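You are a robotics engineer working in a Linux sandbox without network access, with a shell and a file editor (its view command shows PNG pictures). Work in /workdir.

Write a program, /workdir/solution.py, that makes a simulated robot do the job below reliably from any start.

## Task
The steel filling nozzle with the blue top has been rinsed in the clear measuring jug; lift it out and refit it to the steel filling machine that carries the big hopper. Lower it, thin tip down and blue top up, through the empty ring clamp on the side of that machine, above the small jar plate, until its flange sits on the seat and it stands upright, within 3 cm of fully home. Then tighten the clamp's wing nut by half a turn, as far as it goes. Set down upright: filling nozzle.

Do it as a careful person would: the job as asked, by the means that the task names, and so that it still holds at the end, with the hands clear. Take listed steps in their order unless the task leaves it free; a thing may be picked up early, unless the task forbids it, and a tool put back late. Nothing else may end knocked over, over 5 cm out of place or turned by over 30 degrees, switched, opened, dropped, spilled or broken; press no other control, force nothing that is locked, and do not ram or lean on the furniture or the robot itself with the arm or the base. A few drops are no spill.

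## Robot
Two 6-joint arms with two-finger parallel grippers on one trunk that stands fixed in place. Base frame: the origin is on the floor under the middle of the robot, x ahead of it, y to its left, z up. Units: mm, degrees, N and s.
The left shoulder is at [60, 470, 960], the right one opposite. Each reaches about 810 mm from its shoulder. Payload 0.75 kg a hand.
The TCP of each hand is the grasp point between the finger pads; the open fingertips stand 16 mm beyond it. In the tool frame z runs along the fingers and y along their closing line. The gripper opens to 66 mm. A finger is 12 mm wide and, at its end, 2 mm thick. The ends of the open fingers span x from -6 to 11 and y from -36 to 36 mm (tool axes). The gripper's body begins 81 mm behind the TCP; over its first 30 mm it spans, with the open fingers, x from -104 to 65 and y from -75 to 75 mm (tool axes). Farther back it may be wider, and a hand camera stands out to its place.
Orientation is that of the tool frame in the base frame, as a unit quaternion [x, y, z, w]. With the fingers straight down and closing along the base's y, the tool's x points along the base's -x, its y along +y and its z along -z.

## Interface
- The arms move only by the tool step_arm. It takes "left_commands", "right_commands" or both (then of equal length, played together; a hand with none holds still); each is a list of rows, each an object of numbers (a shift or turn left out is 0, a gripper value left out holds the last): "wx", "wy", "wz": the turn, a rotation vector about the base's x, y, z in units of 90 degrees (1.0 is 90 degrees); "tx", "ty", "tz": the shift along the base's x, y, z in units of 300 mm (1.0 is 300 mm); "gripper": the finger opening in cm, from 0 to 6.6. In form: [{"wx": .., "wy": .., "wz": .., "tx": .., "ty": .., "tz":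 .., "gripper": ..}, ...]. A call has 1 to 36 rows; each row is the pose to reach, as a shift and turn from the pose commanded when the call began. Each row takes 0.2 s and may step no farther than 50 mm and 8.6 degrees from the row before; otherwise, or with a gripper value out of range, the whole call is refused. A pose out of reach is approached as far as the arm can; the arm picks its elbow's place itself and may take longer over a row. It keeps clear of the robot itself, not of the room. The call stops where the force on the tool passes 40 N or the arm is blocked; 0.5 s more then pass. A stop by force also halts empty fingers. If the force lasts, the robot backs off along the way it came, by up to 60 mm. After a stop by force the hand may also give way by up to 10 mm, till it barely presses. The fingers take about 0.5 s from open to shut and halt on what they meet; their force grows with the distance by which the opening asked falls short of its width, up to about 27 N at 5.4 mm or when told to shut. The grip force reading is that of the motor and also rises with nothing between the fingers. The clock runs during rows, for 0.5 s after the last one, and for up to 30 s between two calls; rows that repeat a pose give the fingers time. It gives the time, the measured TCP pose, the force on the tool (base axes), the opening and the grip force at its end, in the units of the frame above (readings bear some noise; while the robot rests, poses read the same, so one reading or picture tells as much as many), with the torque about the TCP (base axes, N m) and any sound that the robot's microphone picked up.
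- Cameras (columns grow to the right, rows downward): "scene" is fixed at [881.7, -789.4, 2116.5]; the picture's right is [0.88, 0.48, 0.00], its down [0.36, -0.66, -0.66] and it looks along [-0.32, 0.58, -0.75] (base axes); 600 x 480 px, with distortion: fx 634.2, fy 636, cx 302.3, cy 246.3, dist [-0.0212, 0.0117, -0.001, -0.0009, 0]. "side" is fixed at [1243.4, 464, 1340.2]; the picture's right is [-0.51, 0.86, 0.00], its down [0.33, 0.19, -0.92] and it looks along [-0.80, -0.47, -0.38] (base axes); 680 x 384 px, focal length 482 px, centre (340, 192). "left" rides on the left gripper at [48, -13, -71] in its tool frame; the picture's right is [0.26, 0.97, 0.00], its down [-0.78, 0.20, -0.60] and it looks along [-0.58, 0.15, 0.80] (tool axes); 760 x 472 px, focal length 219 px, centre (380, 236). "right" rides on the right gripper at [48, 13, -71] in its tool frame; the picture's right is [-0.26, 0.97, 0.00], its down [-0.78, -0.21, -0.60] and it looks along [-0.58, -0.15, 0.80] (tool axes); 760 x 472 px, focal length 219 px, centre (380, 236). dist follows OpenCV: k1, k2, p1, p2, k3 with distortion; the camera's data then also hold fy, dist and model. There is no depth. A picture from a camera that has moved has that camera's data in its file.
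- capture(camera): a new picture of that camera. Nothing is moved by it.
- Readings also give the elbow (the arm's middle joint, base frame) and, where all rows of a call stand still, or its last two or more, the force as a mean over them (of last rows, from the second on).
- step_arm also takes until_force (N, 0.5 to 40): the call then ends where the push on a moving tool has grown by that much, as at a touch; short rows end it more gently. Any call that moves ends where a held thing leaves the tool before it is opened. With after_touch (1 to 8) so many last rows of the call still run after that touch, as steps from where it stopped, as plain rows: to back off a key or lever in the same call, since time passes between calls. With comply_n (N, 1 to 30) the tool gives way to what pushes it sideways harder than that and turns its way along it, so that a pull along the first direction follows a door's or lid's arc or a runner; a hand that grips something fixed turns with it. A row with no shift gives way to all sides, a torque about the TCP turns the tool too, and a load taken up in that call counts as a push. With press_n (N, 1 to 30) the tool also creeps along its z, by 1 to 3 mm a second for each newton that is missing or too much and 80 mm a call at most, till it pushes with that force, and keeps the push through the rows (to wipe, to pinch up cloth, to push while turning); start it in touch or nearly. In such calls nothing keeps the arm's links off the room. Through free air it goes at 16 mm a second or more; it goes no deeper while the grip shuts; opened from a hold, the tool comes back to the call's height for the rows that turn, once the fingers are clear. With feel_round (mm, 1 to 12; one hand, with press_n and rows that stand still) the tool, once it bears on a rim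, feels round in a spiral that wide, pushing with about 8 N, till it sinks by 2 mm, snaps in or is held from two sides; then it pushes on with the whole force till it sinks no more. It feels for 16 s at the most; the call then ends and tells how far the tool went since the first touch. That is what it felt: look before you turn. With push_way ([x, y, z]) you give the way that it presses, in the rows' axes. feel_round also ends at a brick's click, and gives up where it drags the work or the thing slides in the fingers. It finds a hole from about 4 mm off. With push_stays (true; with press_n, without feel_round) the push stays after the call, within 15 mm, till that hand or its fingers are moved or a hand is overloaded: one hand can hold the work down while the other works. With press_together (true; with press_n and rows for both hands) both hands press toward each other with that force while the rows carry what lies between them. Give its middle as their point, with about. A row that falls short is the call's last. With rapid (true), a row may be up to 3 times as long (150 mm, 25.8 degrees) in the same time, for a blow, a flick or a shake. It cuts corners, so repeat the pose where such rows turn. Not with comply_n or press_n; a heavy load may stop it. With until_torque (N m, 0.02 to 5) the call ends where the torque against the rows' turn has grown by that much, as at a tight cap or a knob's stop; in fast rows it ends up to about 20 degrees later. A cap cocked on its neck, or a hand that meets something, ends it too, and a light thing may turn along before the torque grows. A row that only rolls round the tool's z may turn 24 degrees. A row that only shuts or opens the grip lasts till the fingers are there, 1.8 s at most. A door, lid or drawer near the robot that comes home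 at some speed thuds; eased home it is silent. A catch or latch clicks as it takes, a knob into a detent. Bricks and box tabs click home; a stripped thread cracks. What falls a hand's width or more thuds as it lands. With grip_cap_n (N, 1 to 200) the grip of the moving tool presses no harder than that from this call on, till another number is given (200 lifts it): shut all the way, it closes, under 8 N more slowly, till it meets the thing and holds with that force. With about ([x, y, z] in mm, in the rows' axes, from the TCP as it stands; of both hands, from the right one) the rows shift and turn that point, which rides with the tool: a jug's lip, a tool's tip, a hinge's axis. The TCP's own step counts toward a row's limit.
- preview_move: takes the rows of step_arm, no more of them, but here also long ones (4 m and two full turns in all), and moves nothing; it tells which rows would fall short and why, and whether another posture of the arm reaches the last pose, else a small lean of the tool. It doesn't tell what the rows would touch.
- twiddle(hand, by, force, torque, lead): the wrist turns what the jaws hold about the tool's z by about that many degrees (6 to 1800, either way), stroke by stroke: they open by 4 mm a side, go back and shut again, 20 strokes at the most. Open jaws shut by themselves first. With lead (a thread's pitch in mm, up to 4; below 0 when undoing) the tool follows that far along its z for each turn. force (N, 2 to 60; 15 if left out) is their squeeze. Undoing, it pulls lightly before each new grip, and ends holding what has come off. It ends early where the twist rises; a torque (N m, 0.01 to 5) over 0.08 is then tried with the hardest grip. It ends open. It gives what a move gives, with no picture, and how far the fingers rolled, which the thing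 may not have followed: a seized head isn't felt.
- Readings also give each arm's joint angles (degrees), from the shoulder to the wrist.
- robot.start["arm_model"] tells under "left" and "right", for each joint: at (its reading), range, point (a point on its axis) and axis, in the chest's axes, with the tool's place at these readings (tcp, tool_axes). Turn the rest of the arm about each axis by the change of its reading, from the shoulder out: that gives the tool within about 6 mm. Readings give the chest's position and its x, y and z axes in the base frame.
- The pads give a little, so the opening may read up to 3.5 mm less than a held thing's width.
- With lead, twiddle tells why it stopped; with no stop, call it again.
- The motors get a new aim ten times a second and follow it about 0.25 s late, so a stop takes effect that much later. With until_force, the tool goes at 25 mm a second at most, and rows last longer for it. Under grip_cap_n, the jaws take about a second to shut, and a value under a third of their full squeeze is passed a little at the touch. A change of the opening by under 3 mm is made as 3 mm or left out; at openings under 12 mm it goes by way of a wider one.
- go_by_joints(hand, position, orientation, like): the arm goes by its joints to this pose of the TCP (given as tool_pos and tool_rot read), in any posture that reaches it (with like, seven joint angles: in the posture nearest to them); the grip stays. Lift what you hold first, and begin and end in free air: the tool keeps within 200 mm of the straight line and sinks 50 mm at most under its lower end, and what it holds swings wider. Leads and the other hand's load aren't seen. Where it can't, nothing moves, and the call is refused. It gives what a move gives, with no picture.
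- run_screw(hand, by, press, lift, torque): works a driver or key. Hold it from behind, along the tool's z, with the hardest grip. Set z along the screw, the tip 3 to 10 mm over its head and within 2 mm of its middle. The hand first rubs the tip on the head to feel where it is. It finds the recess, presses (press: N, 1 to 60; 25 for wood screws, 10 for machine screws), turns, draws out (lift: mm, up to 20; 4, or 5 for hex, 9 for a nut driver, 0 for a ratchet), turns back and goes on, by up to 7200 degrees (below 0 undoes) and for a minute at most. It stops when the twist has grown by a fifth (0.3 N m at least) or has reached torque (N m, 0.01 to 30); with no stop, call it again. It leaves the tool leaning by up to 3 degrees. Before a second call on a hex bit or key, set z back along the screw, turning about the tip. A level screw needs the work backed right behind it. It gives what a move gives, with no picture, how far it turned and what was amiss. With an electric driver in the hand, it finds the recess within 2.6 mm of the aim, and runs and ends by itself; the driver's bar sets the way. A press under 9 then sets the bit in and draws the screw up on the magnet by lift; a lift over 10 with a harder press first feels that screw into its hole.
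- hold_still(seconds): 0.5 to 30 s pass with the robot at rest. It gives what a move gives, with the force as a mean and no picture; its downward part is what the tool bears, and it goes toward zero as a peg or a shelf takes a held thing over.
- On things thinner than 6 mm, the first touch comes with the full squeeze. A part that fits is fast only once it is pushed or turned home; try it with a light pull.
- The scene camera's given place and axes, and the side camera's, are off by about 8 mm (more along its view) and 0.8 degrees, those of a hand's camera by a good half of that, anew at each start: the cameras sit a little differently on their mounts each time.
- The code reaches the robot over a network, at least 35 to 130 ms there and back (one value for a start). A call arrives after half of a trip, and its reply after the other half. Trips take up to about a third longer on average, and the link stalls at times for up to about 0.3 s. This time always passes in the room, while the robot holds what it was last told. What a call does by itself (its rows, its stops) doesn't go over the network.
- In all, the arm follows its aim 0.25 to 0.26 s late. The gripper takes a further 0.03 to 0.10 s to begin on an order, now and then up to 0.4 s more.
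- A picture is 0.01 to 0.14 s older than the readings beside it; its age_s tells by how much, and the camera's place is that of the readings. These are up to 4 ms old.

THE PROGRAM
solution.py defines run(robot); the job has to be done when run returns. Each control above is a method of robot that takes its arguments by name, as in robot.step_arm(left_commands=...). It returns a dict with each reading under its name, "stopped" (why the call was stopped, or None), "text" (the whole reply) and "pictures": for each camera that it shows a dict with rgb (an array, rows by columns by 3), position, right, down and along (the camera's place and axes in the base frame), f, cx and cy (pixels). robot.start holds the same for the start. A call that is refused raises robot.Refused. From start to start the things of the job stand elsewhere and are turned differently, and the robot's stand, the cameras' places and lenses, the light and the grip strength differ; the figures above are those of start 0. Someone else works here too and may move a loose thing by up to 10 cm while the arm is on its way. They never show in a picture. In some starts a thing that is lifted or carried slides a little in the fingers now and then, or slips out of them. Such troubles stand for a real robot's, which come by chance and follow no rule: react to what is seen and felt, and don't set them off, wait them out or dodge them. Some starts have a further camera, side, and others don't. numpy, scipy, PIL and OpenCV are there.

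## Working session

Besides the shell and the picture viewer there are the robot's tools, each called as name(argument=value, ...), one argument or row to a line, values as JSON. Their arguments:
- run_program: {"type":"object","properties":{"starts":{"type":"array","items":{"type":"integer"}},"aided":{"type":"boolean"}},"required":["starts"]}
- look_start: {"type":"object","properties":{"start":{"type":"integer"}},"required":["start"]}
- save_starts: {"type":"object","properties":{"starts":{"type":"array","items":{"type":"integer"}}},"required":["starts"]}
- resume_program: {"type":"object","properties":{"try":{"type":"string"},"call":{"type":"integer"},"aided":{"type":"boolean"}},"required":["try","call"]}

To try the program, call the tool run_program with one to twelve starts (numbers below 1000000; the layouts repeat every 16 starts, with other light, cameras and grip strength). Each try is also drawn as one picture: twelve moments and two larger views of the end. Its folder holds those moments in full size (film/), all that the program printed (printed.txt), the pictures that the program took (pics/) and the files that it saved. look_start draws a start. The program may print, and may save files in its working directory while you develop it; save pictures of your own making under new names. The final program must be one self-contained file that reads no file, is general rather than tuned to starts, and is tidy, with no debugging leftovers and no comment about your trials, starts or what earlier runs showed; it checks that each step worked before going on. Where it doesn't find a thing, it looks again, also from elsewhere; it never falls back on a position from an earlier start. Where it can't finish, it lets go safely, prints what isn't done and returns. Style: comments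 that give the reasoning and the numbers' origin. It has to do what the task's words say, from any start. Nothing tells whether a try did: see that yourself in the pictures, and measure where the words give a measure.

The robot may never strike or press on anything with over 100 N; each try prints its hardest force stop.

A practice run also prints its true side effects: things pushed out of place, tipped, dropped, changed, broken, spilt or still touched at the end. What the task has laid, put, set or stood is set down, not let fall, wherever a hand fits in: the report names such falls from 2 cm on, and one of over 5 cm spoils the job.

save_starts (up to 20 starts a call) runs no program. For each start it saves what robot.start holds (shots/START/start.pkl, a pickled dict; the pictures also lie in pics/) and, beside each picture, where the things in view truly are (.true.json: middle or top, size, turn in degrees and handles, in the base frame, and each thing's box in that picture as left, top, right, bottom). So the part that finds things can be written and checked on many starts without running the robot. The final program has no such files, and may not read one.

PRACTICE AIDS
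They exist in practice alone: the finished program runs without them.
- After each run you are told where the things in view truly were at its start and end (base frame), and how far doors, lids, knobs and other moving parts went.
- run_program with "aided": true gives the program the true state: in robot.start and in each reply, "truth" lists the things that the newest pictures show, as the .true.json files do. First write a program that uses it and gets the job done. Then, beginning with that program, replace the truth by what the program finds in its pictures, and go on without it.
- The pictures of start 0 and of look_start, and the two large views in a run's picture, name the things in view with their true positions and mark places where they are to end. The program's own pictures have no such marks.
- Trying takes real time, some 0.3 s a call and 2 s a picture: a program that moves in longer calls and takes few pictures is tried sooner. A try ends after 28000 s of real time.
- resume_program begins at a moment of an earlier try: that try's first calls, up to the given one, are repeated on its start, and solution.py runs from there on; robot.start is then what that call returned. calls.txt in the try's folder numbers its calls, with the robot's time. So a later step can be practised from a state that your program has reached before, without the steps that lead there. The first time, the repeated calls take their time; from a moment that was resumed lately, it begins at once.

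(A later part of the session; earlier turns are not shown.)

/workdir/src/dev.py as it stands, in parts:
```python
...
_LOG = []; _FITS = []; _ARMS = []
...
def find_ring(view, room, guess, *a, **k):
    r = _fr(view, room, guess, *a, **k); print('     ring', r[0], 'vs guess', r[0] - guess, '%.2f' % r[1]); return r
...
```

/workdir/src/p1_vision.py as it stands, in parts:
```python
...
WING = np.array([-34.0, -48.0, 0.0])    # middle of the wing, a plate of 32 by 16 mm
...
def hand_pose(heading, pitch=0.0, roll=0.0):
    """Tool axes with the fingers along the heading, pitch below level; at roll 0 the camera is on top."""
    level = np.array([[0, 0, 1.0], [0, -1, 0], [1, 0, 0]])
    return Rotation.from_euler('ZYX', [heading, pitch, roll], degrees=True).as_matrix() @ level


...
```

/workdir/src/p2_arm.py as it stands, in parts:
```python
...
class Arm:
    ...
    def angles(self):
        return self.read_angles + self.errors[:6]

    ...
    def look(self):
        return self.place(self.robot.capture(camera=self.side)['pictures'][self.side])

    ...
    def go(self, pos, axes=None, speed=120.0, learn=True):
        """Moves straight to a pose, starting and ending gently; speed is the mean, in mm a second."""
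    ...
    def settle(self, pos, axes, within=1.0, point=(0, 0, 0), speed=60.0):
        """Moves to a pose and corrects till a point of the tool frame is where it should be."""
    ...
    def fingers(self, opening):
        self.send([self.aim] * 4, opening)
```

```bash
cd /workdir; cat src/p2_arm.py; cat src/x1.py; cat src/dev.py; cat build.sh
```

```text
# ---------------------------------------------------------------- the arm

class Arm:
    """One arm, moved to true poses: it allows for its joints' zero errors and for their friction."""

    JOINTS = [0, 1, 3, 4, 5, 6]     # of the seven in the readings; the third is fixed
    ROW_SHIFT, ROW_TURN, ROWS = 45.0, 8.0, 36       # within step_arm's limits

    def __init__(self, robot, side, room):
        self.robot, self.side, self.room = robot, side, room
        start, model = robot.start, robot.start['arm_model'][side]
        chest, origin = np.array(start['chest axes']).T, np.array(start['chest position'])
        self.model_angles = np.array(model['at'])[self.JOINTS]
        self.limits = np.array(model['range'])[self.JOINTS]
        self.pivots = np.array(model['point'])[self.JOINTS] @ chest.T + origin
        self.hinges = unit(np.array(model['axis'])[self.JOINTS] @ chest.T)
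        self.model_pos = chest @ model['tcp'] + origin
        self.model_axes = Rotation.from_matrix(chest @ np.array(model['tool_axes']).T).as_matrix()
        self.shoulder = self.pivots[1]
        # Six zero errors, which together turn the hand by 2 to 6 degrees, and the camera's turn on its mount.
        self.errors = np.zeros(9)
        self.error_cov = np.diag([2.0] * 6 + [0.5] * 3) ** 2
        self.note(start)
        self.aim = self.read_pos, self.read_axes    # the commanded pose, from which rows count
        self.way = np.ones(6, int)                  # 1 where a joint last turned forward, else 0
        self.more_lead = np.zeros((2, 6))           # learnt for each way
        camera = View(start['pictures'][side])
        self.camera_given = (camera.pos - self.read_pos) @ self.read_axes
        self.camera_pos, self.camera_axes = self.camera_given, self.read_axes.T @ camera.axes
        self.camera_checked = 0.0
        self.start_view = self.place(start['pictures'][side])

    # ---- kinematics

    def forward(self, angles):
        """The tool's position and axes, and each joint's pivot and hinge, at these angles."""
        axes, shift, pivots, hinges = np.eye(3), np.zeros(3), [], []
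        for pivot, hinge, spin in zip(self.pivots, self.hinges, turn(self.hinges * (angles - self.model_angles)[:, None])):
            pivots.append(axes @ pivot + shift)
            hinges.append(axes @ hinge)
            axes = axes @ spin
            shift = pivots[-1] - axes @ pivot
        return axes @ self.model_pos + shift, axes @ self.model_axes, np.array(pivots), np.array(hinges)

    def inverse(self, pos, axes, angles):
        """The angles for a pose, sought from the given ones, and by how many mm they miss it."""
        lever = 200.0       # a turn counts as the shift that it makes a hand's length away
        for _ in range(50):
            at, at_axes, pivots, hinges = self.forward(angles)
            miss = np.r_[pos - at, lever * np.radians(turn_between(at_axes, axes))]
            if np.abs(miss).max() < 0.05:
                break
            slope = np.r_[np.cross(hinges, at - pivots).T, lever * hinges.T]
            step = np.degrees(slope.T @ np.linalg.solve(slope @ slope.T + 25 * np.eye(6), miss))
            angles = np.clip(angles + step * min(1, 25 / np.abs(step).max()), *self.limits.T)
        return angles, np.linalg.norm(miss)

    def postures(self, pos, axes):
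        """The sets of angles that reach a pose with the elbow up: the wrist can bend either way."""
        waist = self.model_angles[0] + self.hinges[0, 2] * (bearing(pos - self.shoulder)
                                                             - bearing(self.pivots[4] - self.shoulder))
        found = []
        for wrist in grid([-135, -45, 45, 135], [-40, 40], [-100, 100]):
            angles, miss = self.inverse(pos, axes, np.r_[waist, 0, 90, wrist])
            if miss < 1 and not any(np.abs(angles - other).max() < 5 for other in found):
                found.append(angles)
        return found

    def line_to(self, angles, pos, axes, shares):
        """The angles along the straight way from these angles to a pose, or None if it leaves the arm's reach."""
        first_pos, first_axes = self.forward(angles)[:2]
        spin, path = turn_between(first_axes, axes), []
        for share in shares:
            angles, miss = self.inverse(first_pos + share * (pos - first_pos), turn(share * spin) @ first_axes, angles)
            if miss > 2:
                return None
            path.append(angles)
        return path

    # ---- readings

    def note(self, reply):
        def reading(name):
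            return np.array(reply[f'{self.side}_{name}'], float)

        self.read_pos, self.read_axes = reading('tool_pos'), Rotation.from_quat(reading('tool_rot')).as_matrix()
        # The pose is read more finely than the angles are.
        self.read_angles = self.inverse(self.read_pos, self.read_axes, reading('joint angles')[self.JOINTS])[0]
        self.opening, self.grip_force = float(reading('gripper_width')), float(reading('finger_force'))
        self.stopped = reply.get('stopped')

    @property
    def angles(self):
        return self.read_angles + self.errors[:6]

    @property
    def pos(self):
        return self.forward(self.angles)[0]

    @property
    def axes(self):
        return self.forward(self.angles)[1]

    def pin(self, point):
        """A place as the arm saw it; unpin gives it back with all that was learnt of the errors since."""
        return self.read_angles, (point - self.pos) @ self.axes

    def unpin(self, pin):
        pos, axes = self.forward(pin[0] + self.errors[:6])[:2]
        return pos + axes @ pin[1]

    # ---- the hand's camera

    def look(self):
        return self.place(self.robot.capture(camera=self.side)['pictures'][self.side])

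    def place(self, picture):
        """The view from where the camera truly is. Its room edges refine the errors, by a Kalman step."""
        view = View(picture)
        # The arm creeps a little after a move; the picture's place is the later reading.
        self.read_pos = view.pos - self.read_axes @ self.camera_given
        self.read_angles = self.inverse(self.read_pos, self.read_axes, self.read_angles)[0]

        def mount():
            axes = turn(self.errors[6:]) @ self.camera_axes
            view.pos, view.axes = self.camera_pos, axes
            if self.camera_checked < 0.7 and self.opening > 60:
                shift, seen = find_camera_shift(view, self.opening)
                if seen > max(0.4, self.camera_checked):
                    self.camera_pos, self.camera_checked = self.camera_pos + shift, seen
            view.pos, view.axes = self.pos + self.axes @ self.camera_pos, self.axes @ axes

        mount()
        self.error_cov += np.diag([0.05] * 6 + [0.0] * 3) ** 2      # the links' sag changes with the posture
        slope = np.c_[self.forward(self.angles)[3].T, self.axes]
        doubt = slope @ self.error_cov @ slope.T
        error, cov = view_error(view, self.room, np.clip(3 * np.sqrt(doubt.diagonal().max()), 2, 9))
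        weight = np.linalg.inv(doubt + cov + np.eye(3) * 0.05 ** 2)
        if error @ weight @ error < 60:     # beyond that, other edges were taken for the room's
            gain = self.error_cov @ slope.T @ weight
            self.errors += gain @ error
            self.error_cov -= gain @ slope @ self.error_cov
        mount()
        return view

    # ---- moving

    def lead(self, angles, way):
        """How far the command must run ahead of each joint to turn it that way.

        Measured: friction and weight add up while the shoulder or the elbow rises, and all but cancel while it
        sinks. The shoulder's share grows with the wrist's reach.
        """
        reach = np.linalg.norm((self.forward(angles)[2][4] - self.shoulder)[:2])
        usual = np.array([[-0.1, -0.0062 * reach, -0.8, -0.2, -0.2, -0.15], [0.1, -0.1, 0.05, 0.2, 0.2, 0.15]])
        return (usual + self.more_lead)[way, range(6)]

    def send(self, poses, opening=None, **options):
        """Commands these poses, as the motors read them, row by row."""
        poses = list(poses)
        while poses:
            rows, part, poses = [], poses[:self.ROWS], poses[self.ROWS:]
            for pos, axes in part:
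                row = np.r_[(pos - self.aim[0]) / 300, turn_between(self.aim[1], axes) / 90]
                rows.append(dict(zip(('tx', 'ty', 'tz', 'wx', 'wy', 'wz'), row.tolist())))
                if opening is not None:
                    rows[-1]['gripper'] = opening / 10
            self.note(self.robot.step_arm(**{self.side + '_commands': rows}, **options))
            self.aim = (self.read_pos, self.read_axes) if self.stopped else part[-1]
            if self.stopped:
                break

    def follow(self, path, learn=True):
        """Runs through these true angles, a row for each."""
        poses, before, moved = [self.aim], self.angles, np.zeros(6, bool)
        for i, angles in enumerate(path):
            # A joint changes its way only for a move that counts: 0.04 degrees is half a mm at arm's length.
            change = path[min(i + 2, len(path) - 1)] - before
            self.way = np.where(np.abs(change) > 0.04, change > 0, self.way)
            moved |= np.abs(change) > 0.04
            before = angles
            pos, axes = self.forward(angles - self.errors[:6] + self.lead(angles, self.way))[:2]
            shift, spin = pos - poses[-1][0], turn_between(poses[-1][1], axes)
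            pieces = int(max(np.linalg.norm(shift) / self.ROW_SHIFT, np.linalg.norm(spin) / self.ROW_TURN)) + 1
            poses += [(pos - k / pieces * shift, turn(-k / pieces * spin) @ axes) for k in range(pieces - 1, -1, -1)]
        self.send(poses[1:] + poses[-1:])
        if learn and not self.stopped:
            # The wrist's joints end up some 0.3 degrees off at random, so they learn more slowly.
            more = moved * [0.5, 0.7, 0.7, 0.3, 0.4, 0.3] * np.clip(path[-1] - self.angles, -1, 1)
            self.more_lead[self.way, range(6)] = np.clip(self.more_lead[self.way, range(6)] + more, -1.5, 1.5)

    def go(self, pos, axes=None, speed=120.0, learn=True):
        """Moves straight to a pose, starting and ending gently; speed is the mean, in mm a second."""
        axes = self.axes if axes is None else axes
        way = max(np.linalg.norm(pos - self.pos), 4 * np.linalg.norm(turn_between(self.axes, axes)))
        time = np.linspace(0, 1, int(way / (0.2 * speed)) + 3)[1:]
        path = self.line_to(self.angles, pos, axes, time * time * (3 - 2 * time))
        if path is None:
            raise Unfinished('a pose is out of the arm\'s reach')
        self.follow(path, learn)

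    def settle(self, pos, axes, within=1.0, point=(0, 0, 0), speed=60.0):
        """Moves to a pose and corrects till a point of the tool frame is where it should be."""
        for _ in range(5):
            self.go(pos, axes, speed)
            miss = np.linalg.norm(self.pos - pos + (self.axes - axes) @ point)
            if self.stopped or miss < within:
                break
        return miss

    def swing_to(self, angles):
        """Moves by the joints, as a change of the wrist's posture needs."""
        angles = angles - self.errors[:6]
        pos, axes = self.forward(angles)[:2]
        self.way = (angles > self.read_angles).astype(int)
        self.note(self.robot.go_by_joints(hand=self.side, position=pos.tolist(), like=np.insert(angles, 2, 0).tolist(),
                                          orientation=Rotation.from_matrix(axes).as_quat().tolist()))
        self.aim = (self.read_pos, self.read_axes) if self.stopped else (pos, axes)

    def fingers(self, opening):
        self.send([self.aim] * 4, opening)


def run(robot):
    room = np.eye(3)
    v = View(robot.start['pictures']['scene']); v.axes = turn(view_error(v, room, 2)[0]) @ v.axes
    ring, sure = find_machine(v, room)
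    n = find_nozzles(v, lambda p: np.abs(p[..., 2] - ring[2] - CAP_IN_JUG) < 80)[0]
    top = v.pos + (n.top - v.pos) * (ring[2] + CAP_IN_JUG - v.pos[2]) / (n.top[2] - v.pos[2])
    a = Arm(robot, 'left' if ring[1] > 0 else 'right', room)
    sg = 1 if a.side == 'left' else -1
    Rr = hand_pose(bearing(ring - a.shoulder) + 17 * sg); Rn = hand_pose(bearing(top - a.shoulder) + 17 * sg)
    p = ring + 130 * UP - 90 * Rr[:, 2]
    a.swing_to(min(a.postures(p, Rr), key=lambda q: np.abs(q - a.angles).sum()))
    ring, seen = find_ring(a.look(), room, ring, 40, 30); pin = a.pin(ring)
    a.go(top + 70 * UP - 120 * Rn[:, 2], Rn)
    n = find_nozzles(a.look(), near(top, 150))[0]
    a.go(n.below_top(42) - 100 * Rn[:, 2], Rn); a.settle(n.below_top(42) - 45 * Rn[:, 2], Rn, 2)
    n = find_nozzles(a.look(), near(n.top, 50))[0]
    a.settle(n.below_top(42), Rn, 1)
    n = find_nozzles(a.look(), near(n.top, 50))[0]
    a.fingers(0)
    p = a.pos
    for dz in (15, 30, 60, 120, 205):
        a.go(p + dz * UP, Rn, 30 if dz < 70 else 80)
        if a.opening < 10: return
    n = find_nozzles(a.look(), near(a.pos + 42 * UP, 40), lean=12)[0]
    held = n.moved(-a.axes.T @ a.pos, a.axes.T); print('held', held.top, held.tip)
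    def pose(tip):
        R = swing(Rr @ held.axis, UP) @ Rr
        return tip - R @ held.tip, R
    ring = a.unpin(pin)
    a.go(*pose(ring + 38 * UP - 50 * Rr[:, 2])); a.settle(*pose(ring + 35 * UP), 2, held.tip)
    for z in (35, 10, -20, -60, -90):
        if z < 35: a.settle(*pose(ring + z * UP), 1.5 if z > 0 else 99, held.tip, 30)
        v = a.look()
        n = find_nozzles(v, near(a.pos + 42 * UP, 40), lean=12)[0]
        held = n.moved(-a.axes.T @ a.pos, a.axes.T); print('held', held.top, held.tip)
        if z > 0: ring, seen = find_ring(v, room, ring, 12, 6)
        print('tip-ring', n.tip - ring)
    for z in (-100, -110, -115):
        a.go(*pose(ring + z * UP), 20, False); print('tip-ring', a.pos + a.axes @ held.tip - ring)
    n = find_nozzles(a.look(), near(a.pos + 42 * UP, 40), lean=12)[0]; print('top-ring', n.top - ring)
    a.fingers(40); a.fingers(66)
    n = find_nozzles(a.look(), near(a.pos + 42 * UP, 40), lean=12)[0]; print('top-ring', n.top - ring)
    a.go(a.pos - 80 * Rr[:, 2], Rr); v = a.look()
    n = find_nozzles(v, near(n.top, 40), lean=12)[0]; print('top-ring', n.top - ring)
    robot.capture(camera='side')
    R = hand_pose(0)
    a.go(ring + WING + [-90, 0, 50], R); find_ring(a.look(), room, ring, 12, 9)
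    a.settle(ring + WING + [-45, 0, 0], R, 2); ring, seen = find_ring(a.look(), room, ring, 12, 9)
    print(a.angles)


# ================= dev hook =================
import pickle as _pk, time as _time, traceback as _tb
np.set_printoptions(precision=1, suppress=True, linewidth=200)
_LOG = []; _FITS = []; _ARMS = []
class _Spy:
    def __init__(s, robot): s._r = robot; s.start = robot.start; s.Refused = robot.Refused; s.n = 0
    def __getattr__(s, name):
        f = getattr(s._r, name)
        def call(**kw):
            r = f(**kw); s.n += 1
            _LOG.append((name, kw, r))
            for t in r.get('truth') or []:
                if name == 'capture' and t['name'] in ('wide filling nozzle',): print('      truth', t.get('centre'), 'tilt', t.get('tilt'), t.get('foot_top_z'), [(u['name'][:6], u.get('now', u.get('centre'))) for u in r['truth'] if u['name'] in ('clamp wing nut', 'nozzle clamp', 'lotion jug')])
            return r
        return call
_init = Arm.__init__
def _init2(s, *a): _init(s, *a); _ARMS.append(s); print('  arm', s.side, 'cam', s.camera_pos - s.camera_given, '%.2f' % s.camera_checked, 'err', s.errors)
Arm.__init__ = _init2
def _state(s):
    r = _LOG[-1][2]
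    return 'F%s w%.1f/%.0f%s' % (np.round(r[s.side + '_wrist_force']).astype(int), s.opening, s.grip_force, ' STOP ' + str(s.stopped) if s.stopped else '') + (' ' + r['text'].split('\n')[-1] if 'sound' in r['text'] or 'heard' in r['text'] else '')
_follow = Arm.follow
def _follow2(s, path, *a, **k):
    _follow(s, path, *a, **k); p, R = s.forward(path[-1])[:2]
    print('  #%d t%.0f go' % (len(_LOG), _LOG[-1][2]['clock']), p, 'err', s.pos - p, turn_between(R, s.axes), 'dq', s.angles - path[-1], ''.join('-+'[w] for w in s.way), _state(s))
Arm.follow = _follow2
_swing = Arm.swing_to
def _swing2(s, q): _swing(s, q); print('  #%d swing' % len(_LOG), s.side, q, s.pos, _state(s))
Arm.swing_to = _swing2
_fing = Arm.fingers
def _fing2(s, *a, **k): _fing(s, *a, **k); print('  #%d fingers' % len(_LOG), a, s.pos, _state(s))
Arm.fingers = _fing2
_look = Arm.look
_VIEWS = []
def _look2(s):
    e = s.errors.copy(); v = _look(s); v.call = len(_LOG); v.tool = (s.pos, s.axes); v.angles = s.angles
    _VIEWS.append(v); print('  #%d look' % len(_LOG), 'derr', s.errors - e); return v
Arm.look = _look2
_search = Edges.search
def _search2(s, shape, *a, **k):
    pose, seen = _search(s, shape, *a, **k)
    if hasattr(s.view, 'call') and seen > 0.25:
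        px, nrm, sg = trace(s.view, shape(pose)); d, w = s.nearest(px, nrm, sg, 2)
        s.view.__dict__.setdefault('marks', []).append((px, (np.abs(d) < .7) & (w > .4), seen))
    return pose, seen
Edges.search = _search2
_fn = find_nozzles
def find_nozzles(*a, **k):
    N = _fn(*a, **k); print('     nozzles', [(str(n.top), str(np.degrees(n.axis[:2])), round(n.seen, 2)) for n in N[:3]]); return N
_fr = find_ring
def find_ring(view, room, guess, *a, **k):
    r = _fr(view, room, guess, *a, **k); print('     ring', r[0], 'vs guess', r[0] - guess, '%.2f' % r[1]); return r
_run = run
def run(robot):
    spy = _Spy(robot); t = _time.time()
    try: _run(spy)
    except Exception: _tb.print_exc(file=__import__('sys').stdout)
    print('calls', len(_LOG), 'real %.0f s' % (_time.time() - t))
    for v in _VIEWS:
        k = 2; im = cv2.resize(v.rgb[..., ::-1].astype(np.uint8), None, fx=k, fy=k, interpolation=cv2.INTER_CUBIC)
        for px, ok, seen in getattr(v, 'marks', []):
            for p, o in zip(px, ok):
                if np.abs(p).max() < 2000: cv2.circle(im, tuple(np.round(((p + .5) * k - .5) * 16).astype(int).tolist()), 16, (0, 255, 0) if o else (0, 0, 255), -1, cv2.LINE_AA, 4)
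        cv2.imwrite('fit_%03d.jpg' % v.call, im)
    for name, kw, r in _LOG:
        for p in r.get('pictures', {}).values(): p['rgb'] = np.asarray(p['rgb'], np.uint8)
    _pk.dump(dict(start=robot.start, log=_LOG, views=[dict(call=v.call, pos=v.pos, axes=v.axes, tool=v.tool, angles=v.angles) for v in _VIEWS]), open('log.pkl', 'wb'))
#!/bin/sh
cd /workdir; cat src/p1_vision.py src/p2_arm.py src/${1:-p3_job}.py src/dev.py > solution.py; python3 -c "import solution"
```

```bash
cd /workdir; cat runs/007_start0/printed.txt; ls runs/007_start0 runs/007_start0/pics; cat runs/007_start0/calls.txt | tail -20; python3 -c "
import pickle
d=pickle.load(open('runs/007_start0/log.pkl','rb'))
print(d['start']['arm_model']['left'])
print(d['log'][-2][2]['text'])
print(d['log'][-1][2]['truth'])
"
```

```text
     nozzles [('[ 466.9   71.5 1066.2]', '[-0.4  1.2]', 0.8)]
  arm left cam [0.8 5.2 1.2] 0.76 err [ 1.1 -0.3 -0.3  0.9 -0.3 -1.1  0.   0.   0.1]
  #1 swing left [ 23.6  17.8  84.8  67.7 -30.6 115.4] [ 663.9  306.1 1157.2] F[-2  1  3] w66.0/0
      truth [475.0, 53.0, 968.0] tilt 0 [852.0, 1084.0] [('clamp ', 180.0), ('nozzle', 0.0), ('lotion', [475.0, 38.0, 920.0])]
  #2 look derr [-0.7  1.   1.   0.2 -2.  -0.6 -0.1 -0.1  0. ]
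     ring [ 748.8  310.2 1014.5] vs guess [ -4.1  -5.4 -17.7] 0.79
  #3 t9 go [ 371.8  106.2 1163.2] err [-0.9  1.4  1. ] [-0.4  0.3  0.2] dq [ 0.2 -0.3  0.   0.8 -0.2 -0.3] +-++-- F[  8 -10   1] w66.0/0
      truth [475.0, 53.0, 968.0] tilt 0 [852.0, 1084.0] [('clamp ', 180.0), ('lotion', [475.0, 38.0, 920.0]), ('nozzle', 0.0)]
  #4 look derr [-0.5 -0.2 -0.2  0.2  0.3 -0.4 -0.2 -0.1  0. ]
     nozzles [('[ 477.6   48.7 1076.2]', '[ 0.6 -0.5]', 0.84)]
  #5 t12 go [ 389.    96.4 1034.2] err [-0.1  0.  -1.7] [ 0.1  0.4 -0.1] dq [-0.1  0.   0.1 -0.   0.3  0.2] -++--+ F[0 0 6] w66.0/0
  #6 t14 go [ 437.5   70.4 1034.2] err [-0.  -0.3 -1.4] [-0.   0.3 -0.1] dq [-0.   0.1  0.  -0.1  0.2  0.3] -+--+- F[-9 11  1] w66.0/0
      truth [475.0, 53.0, 968.0] tilt 0 [852.0, 1084.0] [('clamp ', 180.0), ('lotion', [475.0, 38.0, 920.0]), ('nozzle', 0.0)]
  #7 look derr [-0.5 -0.2 -0.2  0.2  0.5 -0.5 -0.2 -0.1  0. ]
     nozzles [('[ 478.8   51.4 1079.5]', '[ 0.5 -0.5]', 0.87)]
  #8 t16 go [ 478.4   51.9 1037.5] err [ 0.3 -0.9 -1.3] [ 0.4 -0.2 -0.3] dq [-0.1  0.2 -0.1 -0.5  0.1 -0. ] -+--+- F[-10  10   1] w66.0/0
  #9 t18 go [ 478.4   51.8 1037.5] err [ 0.9  0.6 -0.6] [0.3 0.1 0.2] dq [-0.1  0.  -0.1  0.5  0.2 -0.6] +-++-- F[ 8 -8 -6] w66.0/0
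  #10 t19 go [ 478.4   51.8 1037.5] err [0.8 0.8 0.4] [-0.1 -0.1  0.2] dq [-0.1  0.  -0.   0.1 -0.2 -0.1] +-+--+ F[  9 -12  -3] w66.0/0
  #11 t20 go [ 478.4   51.8 1037.5] err [-0.2 -0.2 -0.9] [-0.   0.4 -0. ] dq [ 0.  -0.  -0.   0.3  0.4  0. ] +-+-++ F[  7 -12  -6] w66.0/0
      truth [475.0, 53.0, 968.0] tilt 0 [852.0, 1084.0] [('clamp ', 180.0), ('lotion', [475.0, 38.0, 920.0]), ('nozzle', 0.0)]
  #12 look derr [ 0.3  0.1  0.1 -0.1 -0.2  0.2  0.1  0.  -0. ]
     nozzles [('[ 475.5   51.3 1078.4]', '[-0. -0.]', 0.83)]
  #13 fingers (0,) [ 476.2   50.3 1035.9] F[ 8 -8  0] w24.0/27
  #14 t24 go [ 476.2   50.3 1050.9] err [ 0.4 -0.  -9.8] [0.8 1.2 0.1] dq [-0.   0.6  0.2  0.7  0.5 -0.3] +--++- F[  0   0 -15] w24.0/27
  #15 t26 go [ 476.2   50.3 1065.9] err [ 0.4 -0.3 -4.4] [0.5 0.3 0.1] dq [ 0.   0.4 -0.   0.4  0.1 -0.4] +--++- F[  1  -1 -14] w24.0/27
  #16 t28 go [ 476.2   50.3 1095.9] err [ 0.3  0.6 -2.7] [0.2 0.3 0.1] dq [-0.   0.1  0.2  0.2  0.  -0.1] +--++- F[  0  -2 -13] w24.0/27
  #17 t30 go [ 476.2   50.3 1155.9] err [-1.1 -0.9  0.9] [ 0.1  0.  -0.3] dq [ 0.1 -0.1 -0.   0.1  0.3 -0.2] +--++- F[  0  -2 -12] w23.6/27
  #18 t32 go [ 476.2   50.3 1240.9] err [ 0.9  0.8 -0.5] [0.1 0.2 0.5] dq [ 0.   0.1 -0.2  0.8 -0.5 -0.8] ---++- F[  0  -3 -11] w23.6/27
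      truth [475.0, 54.0, 1174.0] tilt 1 [1057.0, 1290.0] [('clamp ', 180.0), ('lotion', [475.0, 38.0, 920.0]), ('nozzle', 0.0)]
  #19 look derr [-0.2 -0.2 -0.2 -0.   0.3 -0.1  0.1 -0.1  0. ]
     nozzles [('[ 475.    53.3 1286.8]', '[-1.   0.1]', 0.78)]
held [42.6  0.8 -1.8] [-189.4   -1.1    1.3]
  #20 t37 go [ 702.9  315.8 1250.8] err [ 2.  -0.8 -8.2] [0.4 0.6 0.4] dq [ 0.1  0.5  0.4 -0.9 -0.4  0.7] -+-+-- F[-19   9 -10] w23.6/27
  #21 t39 go [ 752.8  319.7 1247.8] err [ 1.6 -0.4 -4.5] [0.1 0.4 0.2] dq [ 0.   0.4 -0.2 -0.1 -0.3  0. ] -+-+-- F[-24  10 -10] w23.6/27
  #22 t40 go [ 752.8  319.7 1247.8] err [ 0.8  0.7 -4.9] [-0.1  0.7  0.3] dq [ 0.   0.1  0.2  0.2 -0.5  0. ] --+++- F[ 30 -16   2] w23.6/28
  #23 t41 go [ 752.8  319.7 1247.8] err [-1.9  1.8  4.4] [-0.7 -0.3  0.4] dq [-0.  -0.3 -0.2 -0.1 -0.4  0.6] ----+- F[17 -8 -3] w23.6/27
  #24 t42 go [ 752.8  319.7 1247.8] err [ 1.   1.5 -6.7] [-0.1  0.8  0.5] dq [-0.  -0.   0.8 -0.5 -0.4  0.8] -++++- F[-10   4  -4] w23.6/27
  #25 t44 go [ 752.8  319.7 1247.8] err [ 1.4  0.2 -5.9] [-0.1  0.6  0.2] dq [-0.   0.1  0.6 -0.4 -0.1  0.6] -+-++- F[-10   4  -4] w23.6/27
      truth [750.0, 320.0, 1172.0] tilt 0 [1056.0, 1288.0] [('clamp ', 180.0), ('nozzle', 0.0)]
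  #26 look derr [-0.1 -0.  -0.   0.2  0.  -0.2 -0.2 -0.   0. ]
     nozzles [('[ 753.5  320.4 1285. ]', '[0.6 0.2]', 0.77)]
held [42.5  1.  -1.7] [-189.4   -0.5    1.3]
     ring [ 750.7  320.  1024. ] vs guess [-0.9  0.9  0.6] 0.62
tip-ring [ 0.5 -0.2 29.1]
  #27 t46 go [ 751.9  320.8 1223.4] err [1.  1.  0.2] [-0.5  0.1  0.1] dq [-0.1  0.3 -0.8  1.1 -0.3 -0.7] --+-++ F[ 28 -13   0] w23.6/27
      truth [749.0, 320.0, 1153.0] tilt 1 [1037.0, 1269.0] [('clamp ', 180.0), ('nozzle', 0.0)]
  #28 look derr [-0.  -0.  -0.   0.1  0.  -0.  -0.1  0.   0. ]
     nozzles [('[ 751.6  321.1 1266.2]', '[0.2 0.6]', 0.76)]
held [42.5  1.1 -1.7] [-189.5   -0.5    1.2]
     ring [ 750.8  320.  1023.7] vs guess [ 0.1 -0.  -0.3] 0.63
tip-ring [ 0.  -1.2 10.5]
  #29 t48 go [ 751.9  320.9 1193.1] err [0.9 0.2 1. ] [-0.3  0.1  0.1] dq [-0.   0.3 -0.8  1.4 -0.1 -1.2] +-+-++ F[21 -9 -5] w23.6/27
      truth [749.0, 320.0, 1123.0] tilt 0 [1007.0, 1239.0] [('clamp ', 180.0), ('nozzle', 0.0)]
  #30 look derr [ 0.1  0.   0.   0.   0.1 -0.  -0.   0.   0. ]
     nozzles [('[ 751.4  319.5 1236.1]', '[0.1 0.2]', 0.77)]
held [42.6  1.2 -1.8] [-189.4   -0.5    1.2]
tip-ring [  0.1  -1.4 -19.6]
  #31 t51 go [ 752.   320.9 1153.1] err [ 1.2 -2.1 -7.9] [-0.2  0.4 -0.4] dq [ 0.   0.4  0.5 -1.3  0.4  1.8] +++--+ F[3 0 1] w23.6/27
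      truth [750.0, 319.0, 1073.0] tilt 0 [957.0, 1190.0] [('clamp ', 180.0), ('nozzle', 0.0)]
  #32 look derr [-0.  0.  0.  0.  0.  0.  0. -0.  0.]
     nozzles [('[ 751.4  317.8 1186.5]', '[-0.2  0.2]', 0.77)]
held [42.5  1.2 -2.3] [-189.4   -0.6    3.2]
tip-ring [  1.4  -2.9 -69.1]
  #33 t53 go [ 752.1  320.9 1123.1] err [ 0.5 -0.5 -1.3] [-0.6 -0.  -0.3] dq [-0.1  0.1  0.1 -0.6  0.3  1.1] -++--+ F[ 1 -1  2] w23.6/27
      truth [749.0, 320.0, 1051.0] tilt 0 [935.0, 1167.0] [('clamp ', 180.0), ('nozzle', 0.0), ('lotion', [475.0, 38.0, 920.0])]
  #34 look derr [ 0.  0.  0. -0.  0. -0.  0. -0. -0.]
     nozzles [('[ 751.   319.3 1163.6]', '[0.  0.5]', 0.77)]
held [42.5  1.2 -2.3] [-189.4   -0.6    3.3]
tip-ring [ -0.   -2.8 -92.1]
  #35 t55 go [ 752.   320.9 1113.1] err [-0.3 -0.3  1.4] [-0.2 -0.2 -0.2] dq [-0.  -0.1  0.1 -0.4  0.2  0.5] -++--+ F[ 1 -1  3] w23.6/28
tip-ring [  0.2  -0.9 -98.5]
  #36 t57 go [ 752.   320.9 1103.1] err [-1.2  0.4 11.4] [-0.1 -1.4  0. ] dq [ 0.  -0.6 -0.3 -1.2 -0.3  1. ] -++--+ F[15 -3  7] w23.6/28
tip-ring [  3.4  -0.1 -98.5]
  #37 t59 go [ 752.   320.9 1098.1] err [-1.8  0.8 16.7] [-0.4 -1.7  0.1] dq [ 0.  -0.9 -0.5 -0.7 -0.3  0.6] -++--+ F[4 0 6] w23.6/27
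tip-ring [  4.   -0.4 -98.2]
      truth [748.0, 321.0, 1045.0] tilt 2 [928.0, 1162.0] [('clamp ', 180.0), ('nozzle', 0.2), ('lotion', [475.0, 38.0, 920.0])]
  #38 look derr [ 0.1  0.   0.  -0.1  0.1  0.1  0.1  0.  -0. ]
     nozzles [('[ 747.4  319.6 1156.6]', '[-1.2  0.5]', 0.77)]
top-ring [ -3.4  -0.4 132.9]
  #39 fingers (40,) [ 749.9  319.7 1113.4] F[-4  0 -1] w39.8/0
  #40 fingers (66,) [ 749.7  318.8 1114.4] F[ 1 -1  2] w65.6/0
      truth [749.0, 320.0, 1044.0] tilt 0 [928.0, 1160.0] [('clamp ', 180.0), ('nozzle', 0.5), ('lotion', [475.0, 38.0, 920.0])]
  #41 look derr [-0.2 -0.  -0.   0.1 -0.1 -0.  -0.1 -0.   0. ]
     nozzles [('[ 751.5  320.7 1156.8]', '[ 0.1 -0. ]', 0.78)]
top-ring [  0.7   0.7 133.2]
  #42 t66 go [ 670.2  316.2 1114.9] err [-2.9  1.7 13. ] [-0.3 -1.   0.2] dq [ 0.  -1.2 -0.2  0.6 -0.  -0.7] +-+--+ F[19 -6  0] w65.6/0
      truth [749.0, 320.0, 1044.0] tilt 0 [928.0, 1160.0] [('clamp ', 180.0), ('nozzle', 0.5), ('lotion', [475.0, 38.0, 920.0])]
  #43 look derr [-0.1 -0.  -0.   0.1 -0.  -0.  -0.  -0.   0. ]
     nozzles [('[ 752.   321.6 1157.4]', '[0.1 0.1]', 0.8)]
top-ring [  1.2   1.6 133.7]
      truth [749.0, 320.0, 1044.0] tilt 0 [928.0, 1160.0] [('clamp ', 180.0), ('nozzle', 0.5), ('lotion', [475.0, 38.0, 920.0])]
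  #45 t68 go [ 626.8  272.  1073.7] err [-0.1  1.8  5.8] [-0.2 -0.6  0.2] dq [-0.1 -0.5 -0.1 -0.1 -0.1  0.1] +++--+ F[ 4 -2  3] w65.6/0
      truth [749.0, 320.0, 1044.0] tilt 0 [928.0, 1160.0] [('clamp ', 180.0), ('nozzle', 0.5), ('lotion', [475.0, 38.0, 920.0])]
  #46 look derr [-0. -0. -0.  0. -0.  0.  0. -0. -0.]
     ring [ 750.9  320.9 1021.5] vs guess [ 0.1  0.9 -2.2] 0.53
  #47 t70 go [ 671.8  272.  1023.7] err [ 1.5 -0.5 10.3] [-0.4 -1.   0.1] dq [-0.  -0.4 -0.8  0.2  0.1 -0.3] -+---+ F[-13   6   3] w65.6/0
  #48 t72 go [ 671.8  272.  1023.7] err [ 0.1 -0.2  1.6] [-0.1 -0.3 -0.2] dq [-0.1 -0.1  0.  -0.5 -0.   0.5] -++--+ F[ 2 -2  6] w65.6/0
      truth [749.0, 320.0, 1044.0] tilt 0 [928.0, 1160.0] [('clamp ', 180.0), ('nozzle', 0.5), ('lotion', [475.0, 38.0, 920.0])]
  #49 look derr [ 0.   0.   0.  -0.1  0.  -0.   0.  -0.  -0. ]
     ring [ 751.   320.6 1020.7] vs guess [ 0.1  0.6 -3. ] 0.51
[ 25.6  30.8  92.2  40.8 -41.  146.8]
calls 49 real 70 s
runs/007_start0:
calls.txt
film
film.png
fit_002.jpg
fit_004.jpg
fit_007.jpg
fit_012.jpg
fit_019.jpg
fit_026.jpg
fit_028.jpg
fit_030.jpg
fit_032.jpg
fit_034.jpg
fit_038.jpg
fit_041.jpg
fit_043.jpg
fit_046.jpg
fit_049.jpg
log.pkl
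pics
printed.txt
solution.py

runs/007_start0/pics:
000_left.json
000_left.png
000_right.json
000_right.png
000_scene.json
000_scene.png
000_side.json
000_side.png
002_left.json
002_left.png
005_left.json
005_left.png
008_left.json
008_left.png
014_left.json
014_left.png
023_left.json
023_left.png
032_left.json
032_left.png
034_left.json
034_left.png
037_left.json
037_left.png
039_left.json
039_left.png
042_left.json
042_left.png
047_left.json
047_left.png
050_left.json
050_left.png
053_left.json
053_left.png
054_side.json
054_side.png
056_left.json
056_left.png
060_left.json
060_left.png
30 48.5 s capture
31 51.3 s step_arm
32 51.4 s capture
33 53.4 s step_arm
34 53.6 s capture
35 55.2 s step_arm
36 56.9 s step_arm
37 58.9 s step_arm
38 59.1 s capture
39 61.7 s step_arm
40 63.3 s step_arm
41 63.4 s capture
42 65.6 s step_arm
43 65.7 s capture
44 66.0 s capture
45 67.8 s step_arm
46 68.0 s capture
47 70.5 s step_arm
48 71.7 s step_arm
49 71.9 s capture
{'at': [36.26, -10.26, 0.0, 82.49, 0.03, 108.32, 36.18], 'range': [[-175.0, 175.0], [-104.0, 70.0], [0.0, 0.0], [2.0, 178.0], [-175.0, 175.0], [-105.0, 126.0], [-175.0, 175.0]], 'point': [[60.0, 470.0, -48.0], [60.0, 470.0, 0.0], [60.0, 470.0, 0.0], [64.2, 466.9, 305.8], [217.7, 354.3, 366.9], [294.5, 298.0, 397.4], [293.7, 298.5, 292.6]], 'axis': [[0.0, 0.0, -1.0], [0.5914, 0.8064, 0.0], [0.0, 0.0, 0.0], [0.5914, 0.8064, 0.0], [-0.7679, 0.5632, -0.3052], [0.5915, 0.8063, -0.0005], [0.0081, -0.0053, 1.0]], 'slides': [False, False, False, False, False, False, False], 'tcp': [293.0, 299.1, 197.6], 'tool_axes': [[-1.0, 0.0007, 0.0073], [0.0008, 1.0, 0.0053], [-0.0073, 0.0053, -1.0]]}
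clock: 71.7
left_tool_pos: [669.1, 257.5, 1025.5]
left_tool_rot: [0.707, -0.007, 0.706, 0.026]
left_wrist_force: [1.9, -1.9, 6.0]
left_ft_torque: [-0.06, 0.19, -0.03]
left_gripper_width: 65.6
left_finger_force: 0.2
left_joint angles: [26.3, 30.7, 0.0, 92.0, 39.0, -39.5, 149.4]
left_elbow: [243.2, 379.0, 1188.1]
right_tool_pos: [300.2, -470.0, 1157.9]
right_tool_rot: [0.002, 1.0, 0.0, -0.003]
right_wrist_force: [-0.1, 0.4, 0.6]
right_ft_torque: [0.01, -0.02, -0.04]
right_gripper_width: 66.0
right_finger_force: 0.0
right_joint angles: [0.0, -19.3, 0.0, 90.8, 0.0, 108.8, 0.2]
right_elbow: [17.0, -470.0, 1263.2]
left joints allow a turn about the tool's z of: [320.0, -20.0]
chest position: [-0.0, 0.1, 959.9]
chest axes: [[1.0, 0.0, 0.0], [0.0, 1.0, 0.0], [0.0, 0.0, 1.0]]
[{'name': 'wide filling nozzle', 'centre': [749.0, 320.0, 1044.0], 'size': [50.0, 50.0, 232.0], 'yaw': -55.0, 'tilt': 0, 'foot_top_z': [928.0, 1160.0]}, {'name': 'nozzle holder', 'top': [750.0, 320.0, 918.0], 'size': [20.0, 20.0], 'yaw': -90.0}, {'name': 'clamp wing nut', 'centre': [723.0, 272.0, 1023.0], 'handles': [[714.0, 272.0, 1023.0]], 'moves': 'turns', 'axis': [-1.0, 0.01, 0.0], 'pivot': [740.0, 272.0, 1023.0], 'now': 180.0, 'shut_open': [0.0, 180.0]}, {'name': 'nozzle clamp', 'centre': [732.0, 310.0, 1024.0], 'handles': [[743.0, 284.0, 1023.0]], 'moves': 'turns', 'axis': [0.0, 0.0, -1.0], 'pivot': [750.0, 360.0, 1023.0], 'now': 0.5, 'shut_open': [0.0, 40.0]}, {'name': 'rear clamp half', 'centre': [768.0, 310.0, 1024.0], 'moves': 'turns', 'axis': [0.0, 0.0, 1.0], 'pivot': [750.0, 360.0, 1023.0], 'now': 0.5, 'shut_open': [0.0, 40.0]}, {'name': 'fill button', 'centre': [675.0, 480.0, 951.0], 'moves': 'slides', 'axis': [0.0, 0.0, -1.0], 'now': -0.0, 'shut_open': [0.0, 3.0]}, {'name': 'purge cup', 'centre':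 [850.0, 210.0, 876.0], 'size': [58.0, 57.0, 56.0], 'yaw': -90.0, 'tilt': 0, 'foot_top_z': [848.0, 904.0]}, {'name': 'open cream jar', 'centre': [645.0, 10.0, 868.0], 'size': [54.0, 54.0, 41.0], 'yaw': -40.0, 'tilt': 0, 'foot_top_z': [848.0, 889.0]}, {'name': 'lotion jug', 'centre': [475.0, 38.0, 920.0], 'size': [173.0, 120.0, 145.0], 'yaw': -90.0, 'tilt': 0, 'foot_top_z': [848.0, 993.0], 'handles': [[475.0, -42.0, 928.0]]}, {'name': 'dose dial', 'centre': [675.0, 610.0, 955.0], 'handles': [[675.0, 610.0, 961.0]], 'moves': 'turns', 'axis': [0.0, 0.0, -1.0], 'pivot': [675.0, 610.0, 943.0], 'now': 120.0, 'shut_open': [0.0, 120.0]}, {'name': 'seals drawer', 'centre': [502.0, 130.0, 738.0], 'handles': [[320.0, 130.0, 743.0]], 'moves': 'slides', 'axis': [-1.0, 0.0, 0.0], 'now': 0.0, 'shut_open': [0.0, 340.0]}, {'name': 'hopper lid', 'centre': [850.0, 475.0, 1282.0], 'size': [208.0, 208.0, 44.0], 'yaw': -90.0, 'tilt': 0, 'foot_top_z': [1260.0, 1304.0], 'handles': [[850.0, 475.0, 1298.0]]}, {'name': 'fine filling nozzle', 'centre': [1005.0, 410.0, 974.0], 'size': [50.0, 50.0, 232.0], 'yaw': -90.0, 'tilt': 0, 'foot_top_z': [858.0, 1090.0]}, {'name': 'open cream jar', 'centre': [660.0, -75.0, 868.0], 'size': [54.0, 54.0, 41.0], 'yaw': -15.0, 'tilt': 0, 'foot_top_z': [848.0, 889.0]}, {'name': 'torn gasket', 'centre': [1010.0, 240.0, 850.0], 'size': [50.0, 49.0, 4.0], 'yaw': -90.0, 'tilt': 0, 'foot_top_z': [848.0, 851.0]}, {'name': 'packing tray', 'centre': [850.0, -65.0, 863.0], 'size': [205.0, 140.0, 30.0], 'yaw': 0.0, 'tilt': 0, 'foot_top_z': [848.0, 878.0]}]
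```

View /workdir/runs/007_start0/fit_049.jpg

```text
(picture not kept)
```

```bash
cd /workdir; cat > solution.py <<'E'
import numpy as np
def show(tag, r):
    t = {u['name']: u for u in r.get('truth') or []}
    n = t.get('wide filling nozzle', {})
    print(tag, r['left_tool_pos'], r['left_wrist_force'], r['left_gripper_width'], r.get('stopped'), n.get('centre'), n.get('tilt'), n.get('foot_top_z'), t.get('nozzle clamp', {}).get('now'), [l for l in r['text'].split('\n') if 'sound' in l or 'heard' in l])
def run(robot):
    show('start', robot.capture(camera='left'))
    for i in range(7):
        r = robot.step_arm(left_commands=[dict(tz=-4/300), dict(tz=-8/300)] + [dict(tz=-8/300)] * 5)
        show('push%d' % i, robot.capture(camera='left'))
        if r['stopped']: print(r['stopped']); break
    robot.capture(camera='side')
E
```

```text
(no output)
```

resume_program(
  try="007_start0",
  call=35,
  aided=true,
)

```text
start 0: the program crashed; ended at 55 s after 1 calls; force stops 0; side effects: nozzle wide is still touched; picture: runs/008_start0/film.png
truly, at the start (base frame, mm): wide filling nozzle middle [475.0, 53.0, 968.0], turned -90.0 degrees; nozzle holder top [750.0, 320.0, 918.0], turned -90.0 degrees; clamp wing nut middle [724.0, 272.0, 1023.0], turned to 180.0 degrees (shut 0.0, open 180.0); lotion jug middle [475.0, 38.0, 920.0], turned -90.0 degrees
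truly, at the end (base frame, mm): wide filling nozzle middle [749.0, 321.0, 1044.0], turned -56.0 degrees; nozzle holder top [750.0, 320.0, 918.0], turned -90.0 degrees; clamp wing nut middle [724.0, 272.0, 1023.0], turned to 180.0 degrees (shut 0.0, open 180.0); nozzle clamp middle [733.0, 310.0, 1024.0], turned to 0.0 degrees (shut 0.0, open 40.0); rear clamp half middle [767.0, 310.0, 1024.0], turned to 0.0 degrees (shut 0.0, open 40.0); hopper lid middle [850.0, 475.0, 1282.0], turned -90.0 degrees; fill button middle [675.0, 480.0, 951.0], slid to -0.0 (shut 0.0, open 3.0); purge cup middle [850.0, 210.0, 876.0], turned -90.0 degrees; fine filling nozzle middle [1005.0, 410.0, 974.0], turned -90.0 degrees; dose dial middle [675.0, 610.0, 955.0], turned to 120.0 degrees (shut 0.0, open 120.0); torn gasket middle [1010.0, 240.0, 850.0], turned -90.0 degrees; piston filler plug middle [1073.0, 530.0, 978.0], turned -90.0 degrees; piston filler cord middle [1016.0, 514.0, 874.0]; open cream jar middle [645.0, 10.0, 868.0], turned -40.0 degrees; lotion jug middle [475.0, 38.0, 920.0], turned -90.0 degrees
truly, parts that move: clamp wing nut turns from 0 (shut) to 180 (open) degrees: 180 at the start, 180 to 180 on the way, 180 at the end; nozzle clamp turns from 0 (shut) to 40 (open) degrees: 0 at the start, 0 to 0 on the way, 0 at the end; rear clamp half turns from 0 (shut) to 40 (open) degrees: 0 at the start, 0 to 0 on the way, 0 at the end; fill button slides from 0 (shut) to 3 (open) mm: -0 at the start, -0 to -0 on the way, -0 at the end; dose dial turns from 0 (shut) to 120 (open) degrees: 120 at the start, 120 to 120 on the way, 120 at the end; seals drawer slides from 0 (shut) to 340 (open) mm: 0 at the start, 0 to 0 on the way, 0 at the end
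Traceback (most recent call last):
  File "solution.py", line 7, in run
    show('start', robot.capture(camera='left'))
    ~~~~^^^^^^^^^^^^^^^^^^^^^^^^^^^^^^^^^^^^^^^
  File "solution.py", line 5, in show
    print(tag, r['left_tool_pos'], r['left_wrist_force'], r['left_gripper_width'], r.get('stopped'), n.get('centre'), n.get('tilt'), n.get('foot_top_z'), t.get('nozzle clamp', {}).get('now'), [l for l in r['text'].split('\n') if 'sound' in l or 'heard' in l])
               ~^^^^^^^^^^^^^^^^^
KeyError: 'left_tool_pos'
```

```bash
cd /workdir; cat > solution.py <<'E'
import numpy as np
def show(tag, r, c):
    t = {u['name']: u for u in c.get('truth') or []}
    n = t.get('wide filling nozzle', {})
    print(tag, r['left_tool_pos'], r['left_wrist_force'], r['left_gripper_width'], r.get('stopped'), n.get('centre'), n.get('tilt'), n.get('foot_top_z'), t.get('nozzle clamp', {}).get('now'), [l for l in r['text'].split('\n') if 'sound' in l or 'heard' in l])
def run(robot):
    show('start', robot.start, robot.capture(camera='left'))
    for i in range(7):
        r = robot.step_arm(left_commands=[dict(tz=-4/300), dict(tz=-8/300)] + [dict(tz=-8/300)] * 5)
        show('push%d' % i, r, robot.capture(camera='left'))
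        if r['stopped']: print(r['stopped']); break
    robot.capture(camera='side')
E
```

```text
(no output)
```

resume_program(
  try="007_start0",
  call=35,
  aided=true,
)

```text
start 0: the program ran to its end; ended at 70 s after 16 calls; force stops 1, the hardest at 40 N; side effects: nozzle wide is still touched; picture: runs/009_start0/film.png
truly, at the start (base frame, mm): wide filling nozzle middle [475.0, 53.0, 968.0], turned -90.0 degrees; nozzle holder top [750.0, 320.0, 918.0], turned -90.0 degrees; clamp wing nut middle [724.0, 272.0, 1023.0], turned to 180.0 degrees (shut 0.0, open 180.0); lotion jug middle [475.0, 38.0, 920.0], turned -90.0 degrees
truly, at the end (base frame, mm): wide filling nozzle middle [747.0, 321.0, 1046.0], turned -56.0 degrees; nozzle holder top [750.0, 320.0, 918.0], turned -90.0 degrees; clamp wing nut middle [723.0, 272.0, 1023.0], turned to 180.0 degrees (shut 0.0, open 180.0); nozzle clamp middle [732.0, 310.0, 1024.0], turned to 0.6 degrees (shut 0.0, open 40.0); rear clamp half middle [768.0, 310.0, 1024.0], turned to 0.6 degrees (shut 0.0, open 40.0); hopper lid middle [850.0, 475.0, 1282.0], turned -90.0 degrees; fill button middle [675.0, 480.0, 951.0], slid to -0.0 (shut 0.0, open 3.0); purge cup middle [850.0, 210.0, 876.0], turned -90.0 degrees; fine filling nozzle middle [1005.0, 410.0, 974.0], turned -90.0 degrees; dose dial middle [675.0, 610.0, 955.0], turned to 120.0 degrees (shut 0.0, open 120.0); torn gasket middle [1010.0, 240.0, 850.0], turned -90.0 degrees; piston filler plug middle [1073.0, 530.0, 978.0], turned -90.0 degrees; open cream jar middle [645.0, 10.0, 868.0], turned -40.0 degrees; piston filler cord middle [1016.0, 514.0, 874.0]; lotion jug middle [475.0, 38.0, 920.0],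 turned -90.0 degrees
truly, parts that move: clamp wing nut turns from 0 (shut) to 180 (open) degrees: 180 at the start, 180 to 180 on the way, 180 at the end; nozzle clamp turns from 0 (shut) to 40 (open) degrees: 0 at the start, 0 to 0.6 on the way, 0.6 at the end; rear clamp half turns from 0 (shut) to 40 (open) degrees: 0 at the start, 0 to 0.6 on the way, 0.6 at the end; fill button slides from 0 (shut) to 3 (open) mm: -0 at the start, -0 to -0 on the way, -0 at the end; dose dial turns from 0 (shut) to 120 (open) degrees: 120 at the start, 120 to 120 on the way, 120 at the end
start [750.0, 308.7, 1118.2] [2.0, -1.5, 2.7] 23.6 None [749.0, 321.0, 1044.0] 0 [928.0, 1161.0] 0.0 []
push0 [749.4, 309.2, 1118.3] [11.5, -3.2, 5.4] 23.6 None [748.0, 321.0, 1045.0] 1 [928.0, 1161.0] 0.2 []
push1 [748.7, 309.6, 1118.1] [14.2, -4.2, 8.5] 23.6 None [748.0, 321.0, 1045.0] 1 [928.0, 1162.0] 0.2 []
push2 [747.7, 309.8, 1118.1] [14.5, -3.7, 12.2] 23.6 None [748.0, 321.0, 1045.0] 2 [928.0, 1162.0] 0.4 []
push3 [746.7, 310.0, 1118.2] [14.2, -2.5, 14.1] 23.6 None [747.0, 321.0, 1045.0] 3 [928.0, 1163.0] 0.5 []
push4 [745.5, 310.6, 1118.3] [19.4, -4.7, 17.3] 23.6 None [747.0, 321.0, 1046.0] 3 [928.0, 1163.0] 0.6 []
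push5 [745.2, 310.5, 1118.2] [13.0, -2.4, 19.8] 23.6 None [747.0, 321.0, 1046.0] 3 [928.0, 1164.0] 0.6 []
push6 [744.1, 310.0, 1118.2] [3.8, -0.2, -0.7] 23.8 stopped in row 4 (left hand): the force on the tool passed its limit at 40 N (the readings are from after the stop); the commanded pose is now the measured one [747.0, 321.0, 1046.0] 3 [928.0, 1164.0] 0.6 []
stopped in row 4 (left hand): the force on the tool passed its limit at 40 N (the readings are from after the stop); the commanded pose is now the measured one
```

```bash
cd /workdir
python3 - <<'E'
s=open('src/x1.py').read()
s=s.replace("for z in (-100, -110, -115):","for z in (-100, -104):")
s=s.replace("    robot.capture(camera='side')\n","    a.more_lead[:] = 0\n")
s=s.replace("""    a.go(ring + WING + [-90, 0, 50], R); find_ring(a.look(), room, ring, 12, 9)
    a.settle(ring + WING + [-45, 0, 0], R, 2); ring, seen = find_ring(a.look(), room, ring, 12, 9)
    print(a.angles)
""","""    a.go(ring + WING + [-90, 0, 50], R)
    a.settle(ring + WING + [-35, 0, 0], R, 2); find_ring(a.look(), room, ring, 6, 6)
    c = a.angles[5]; r0 = 90 if c > 90 else -90
    R = hand_pose(0, 0, r0)
    a.go(ring + WING + [-35, 0, 0], R, 300); a.settle(ring + WING + [-35, 0, 0], R, 1.5); find_ring(a.look(), room, ring, 6, 6)
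    print(a.angles)
    a.fingers(25); a.look()
    p = ring + WING + [-11, 0, 0]
    a.settle(p, R, 1.5); a.look()
    a.fingers(0); a.look(); robot.capture(camera='side')
    for r in (30, 60, 90, 120, 150, 170, 180, 190, 200, 210):
        a.go(p, hand_pose(0, 0, r0 + r), 200, False); print(r, 'torque', _LOG[-1][2][a.side + '_ft_torque'], a.angles[5]); a.look()
        if a.stopped: break
    a.go(p, hand_pose(0, 0, r0 + 180), 200, False)
    a.fingers(25); a.look()
    a.go(p - [60, 0, 0], hand_pose(0, 0, r0 + 180)); a.look()
""")
open('src/x2.py','w').write(s)
E
./build.sh x2
```

```text
(no output)
```

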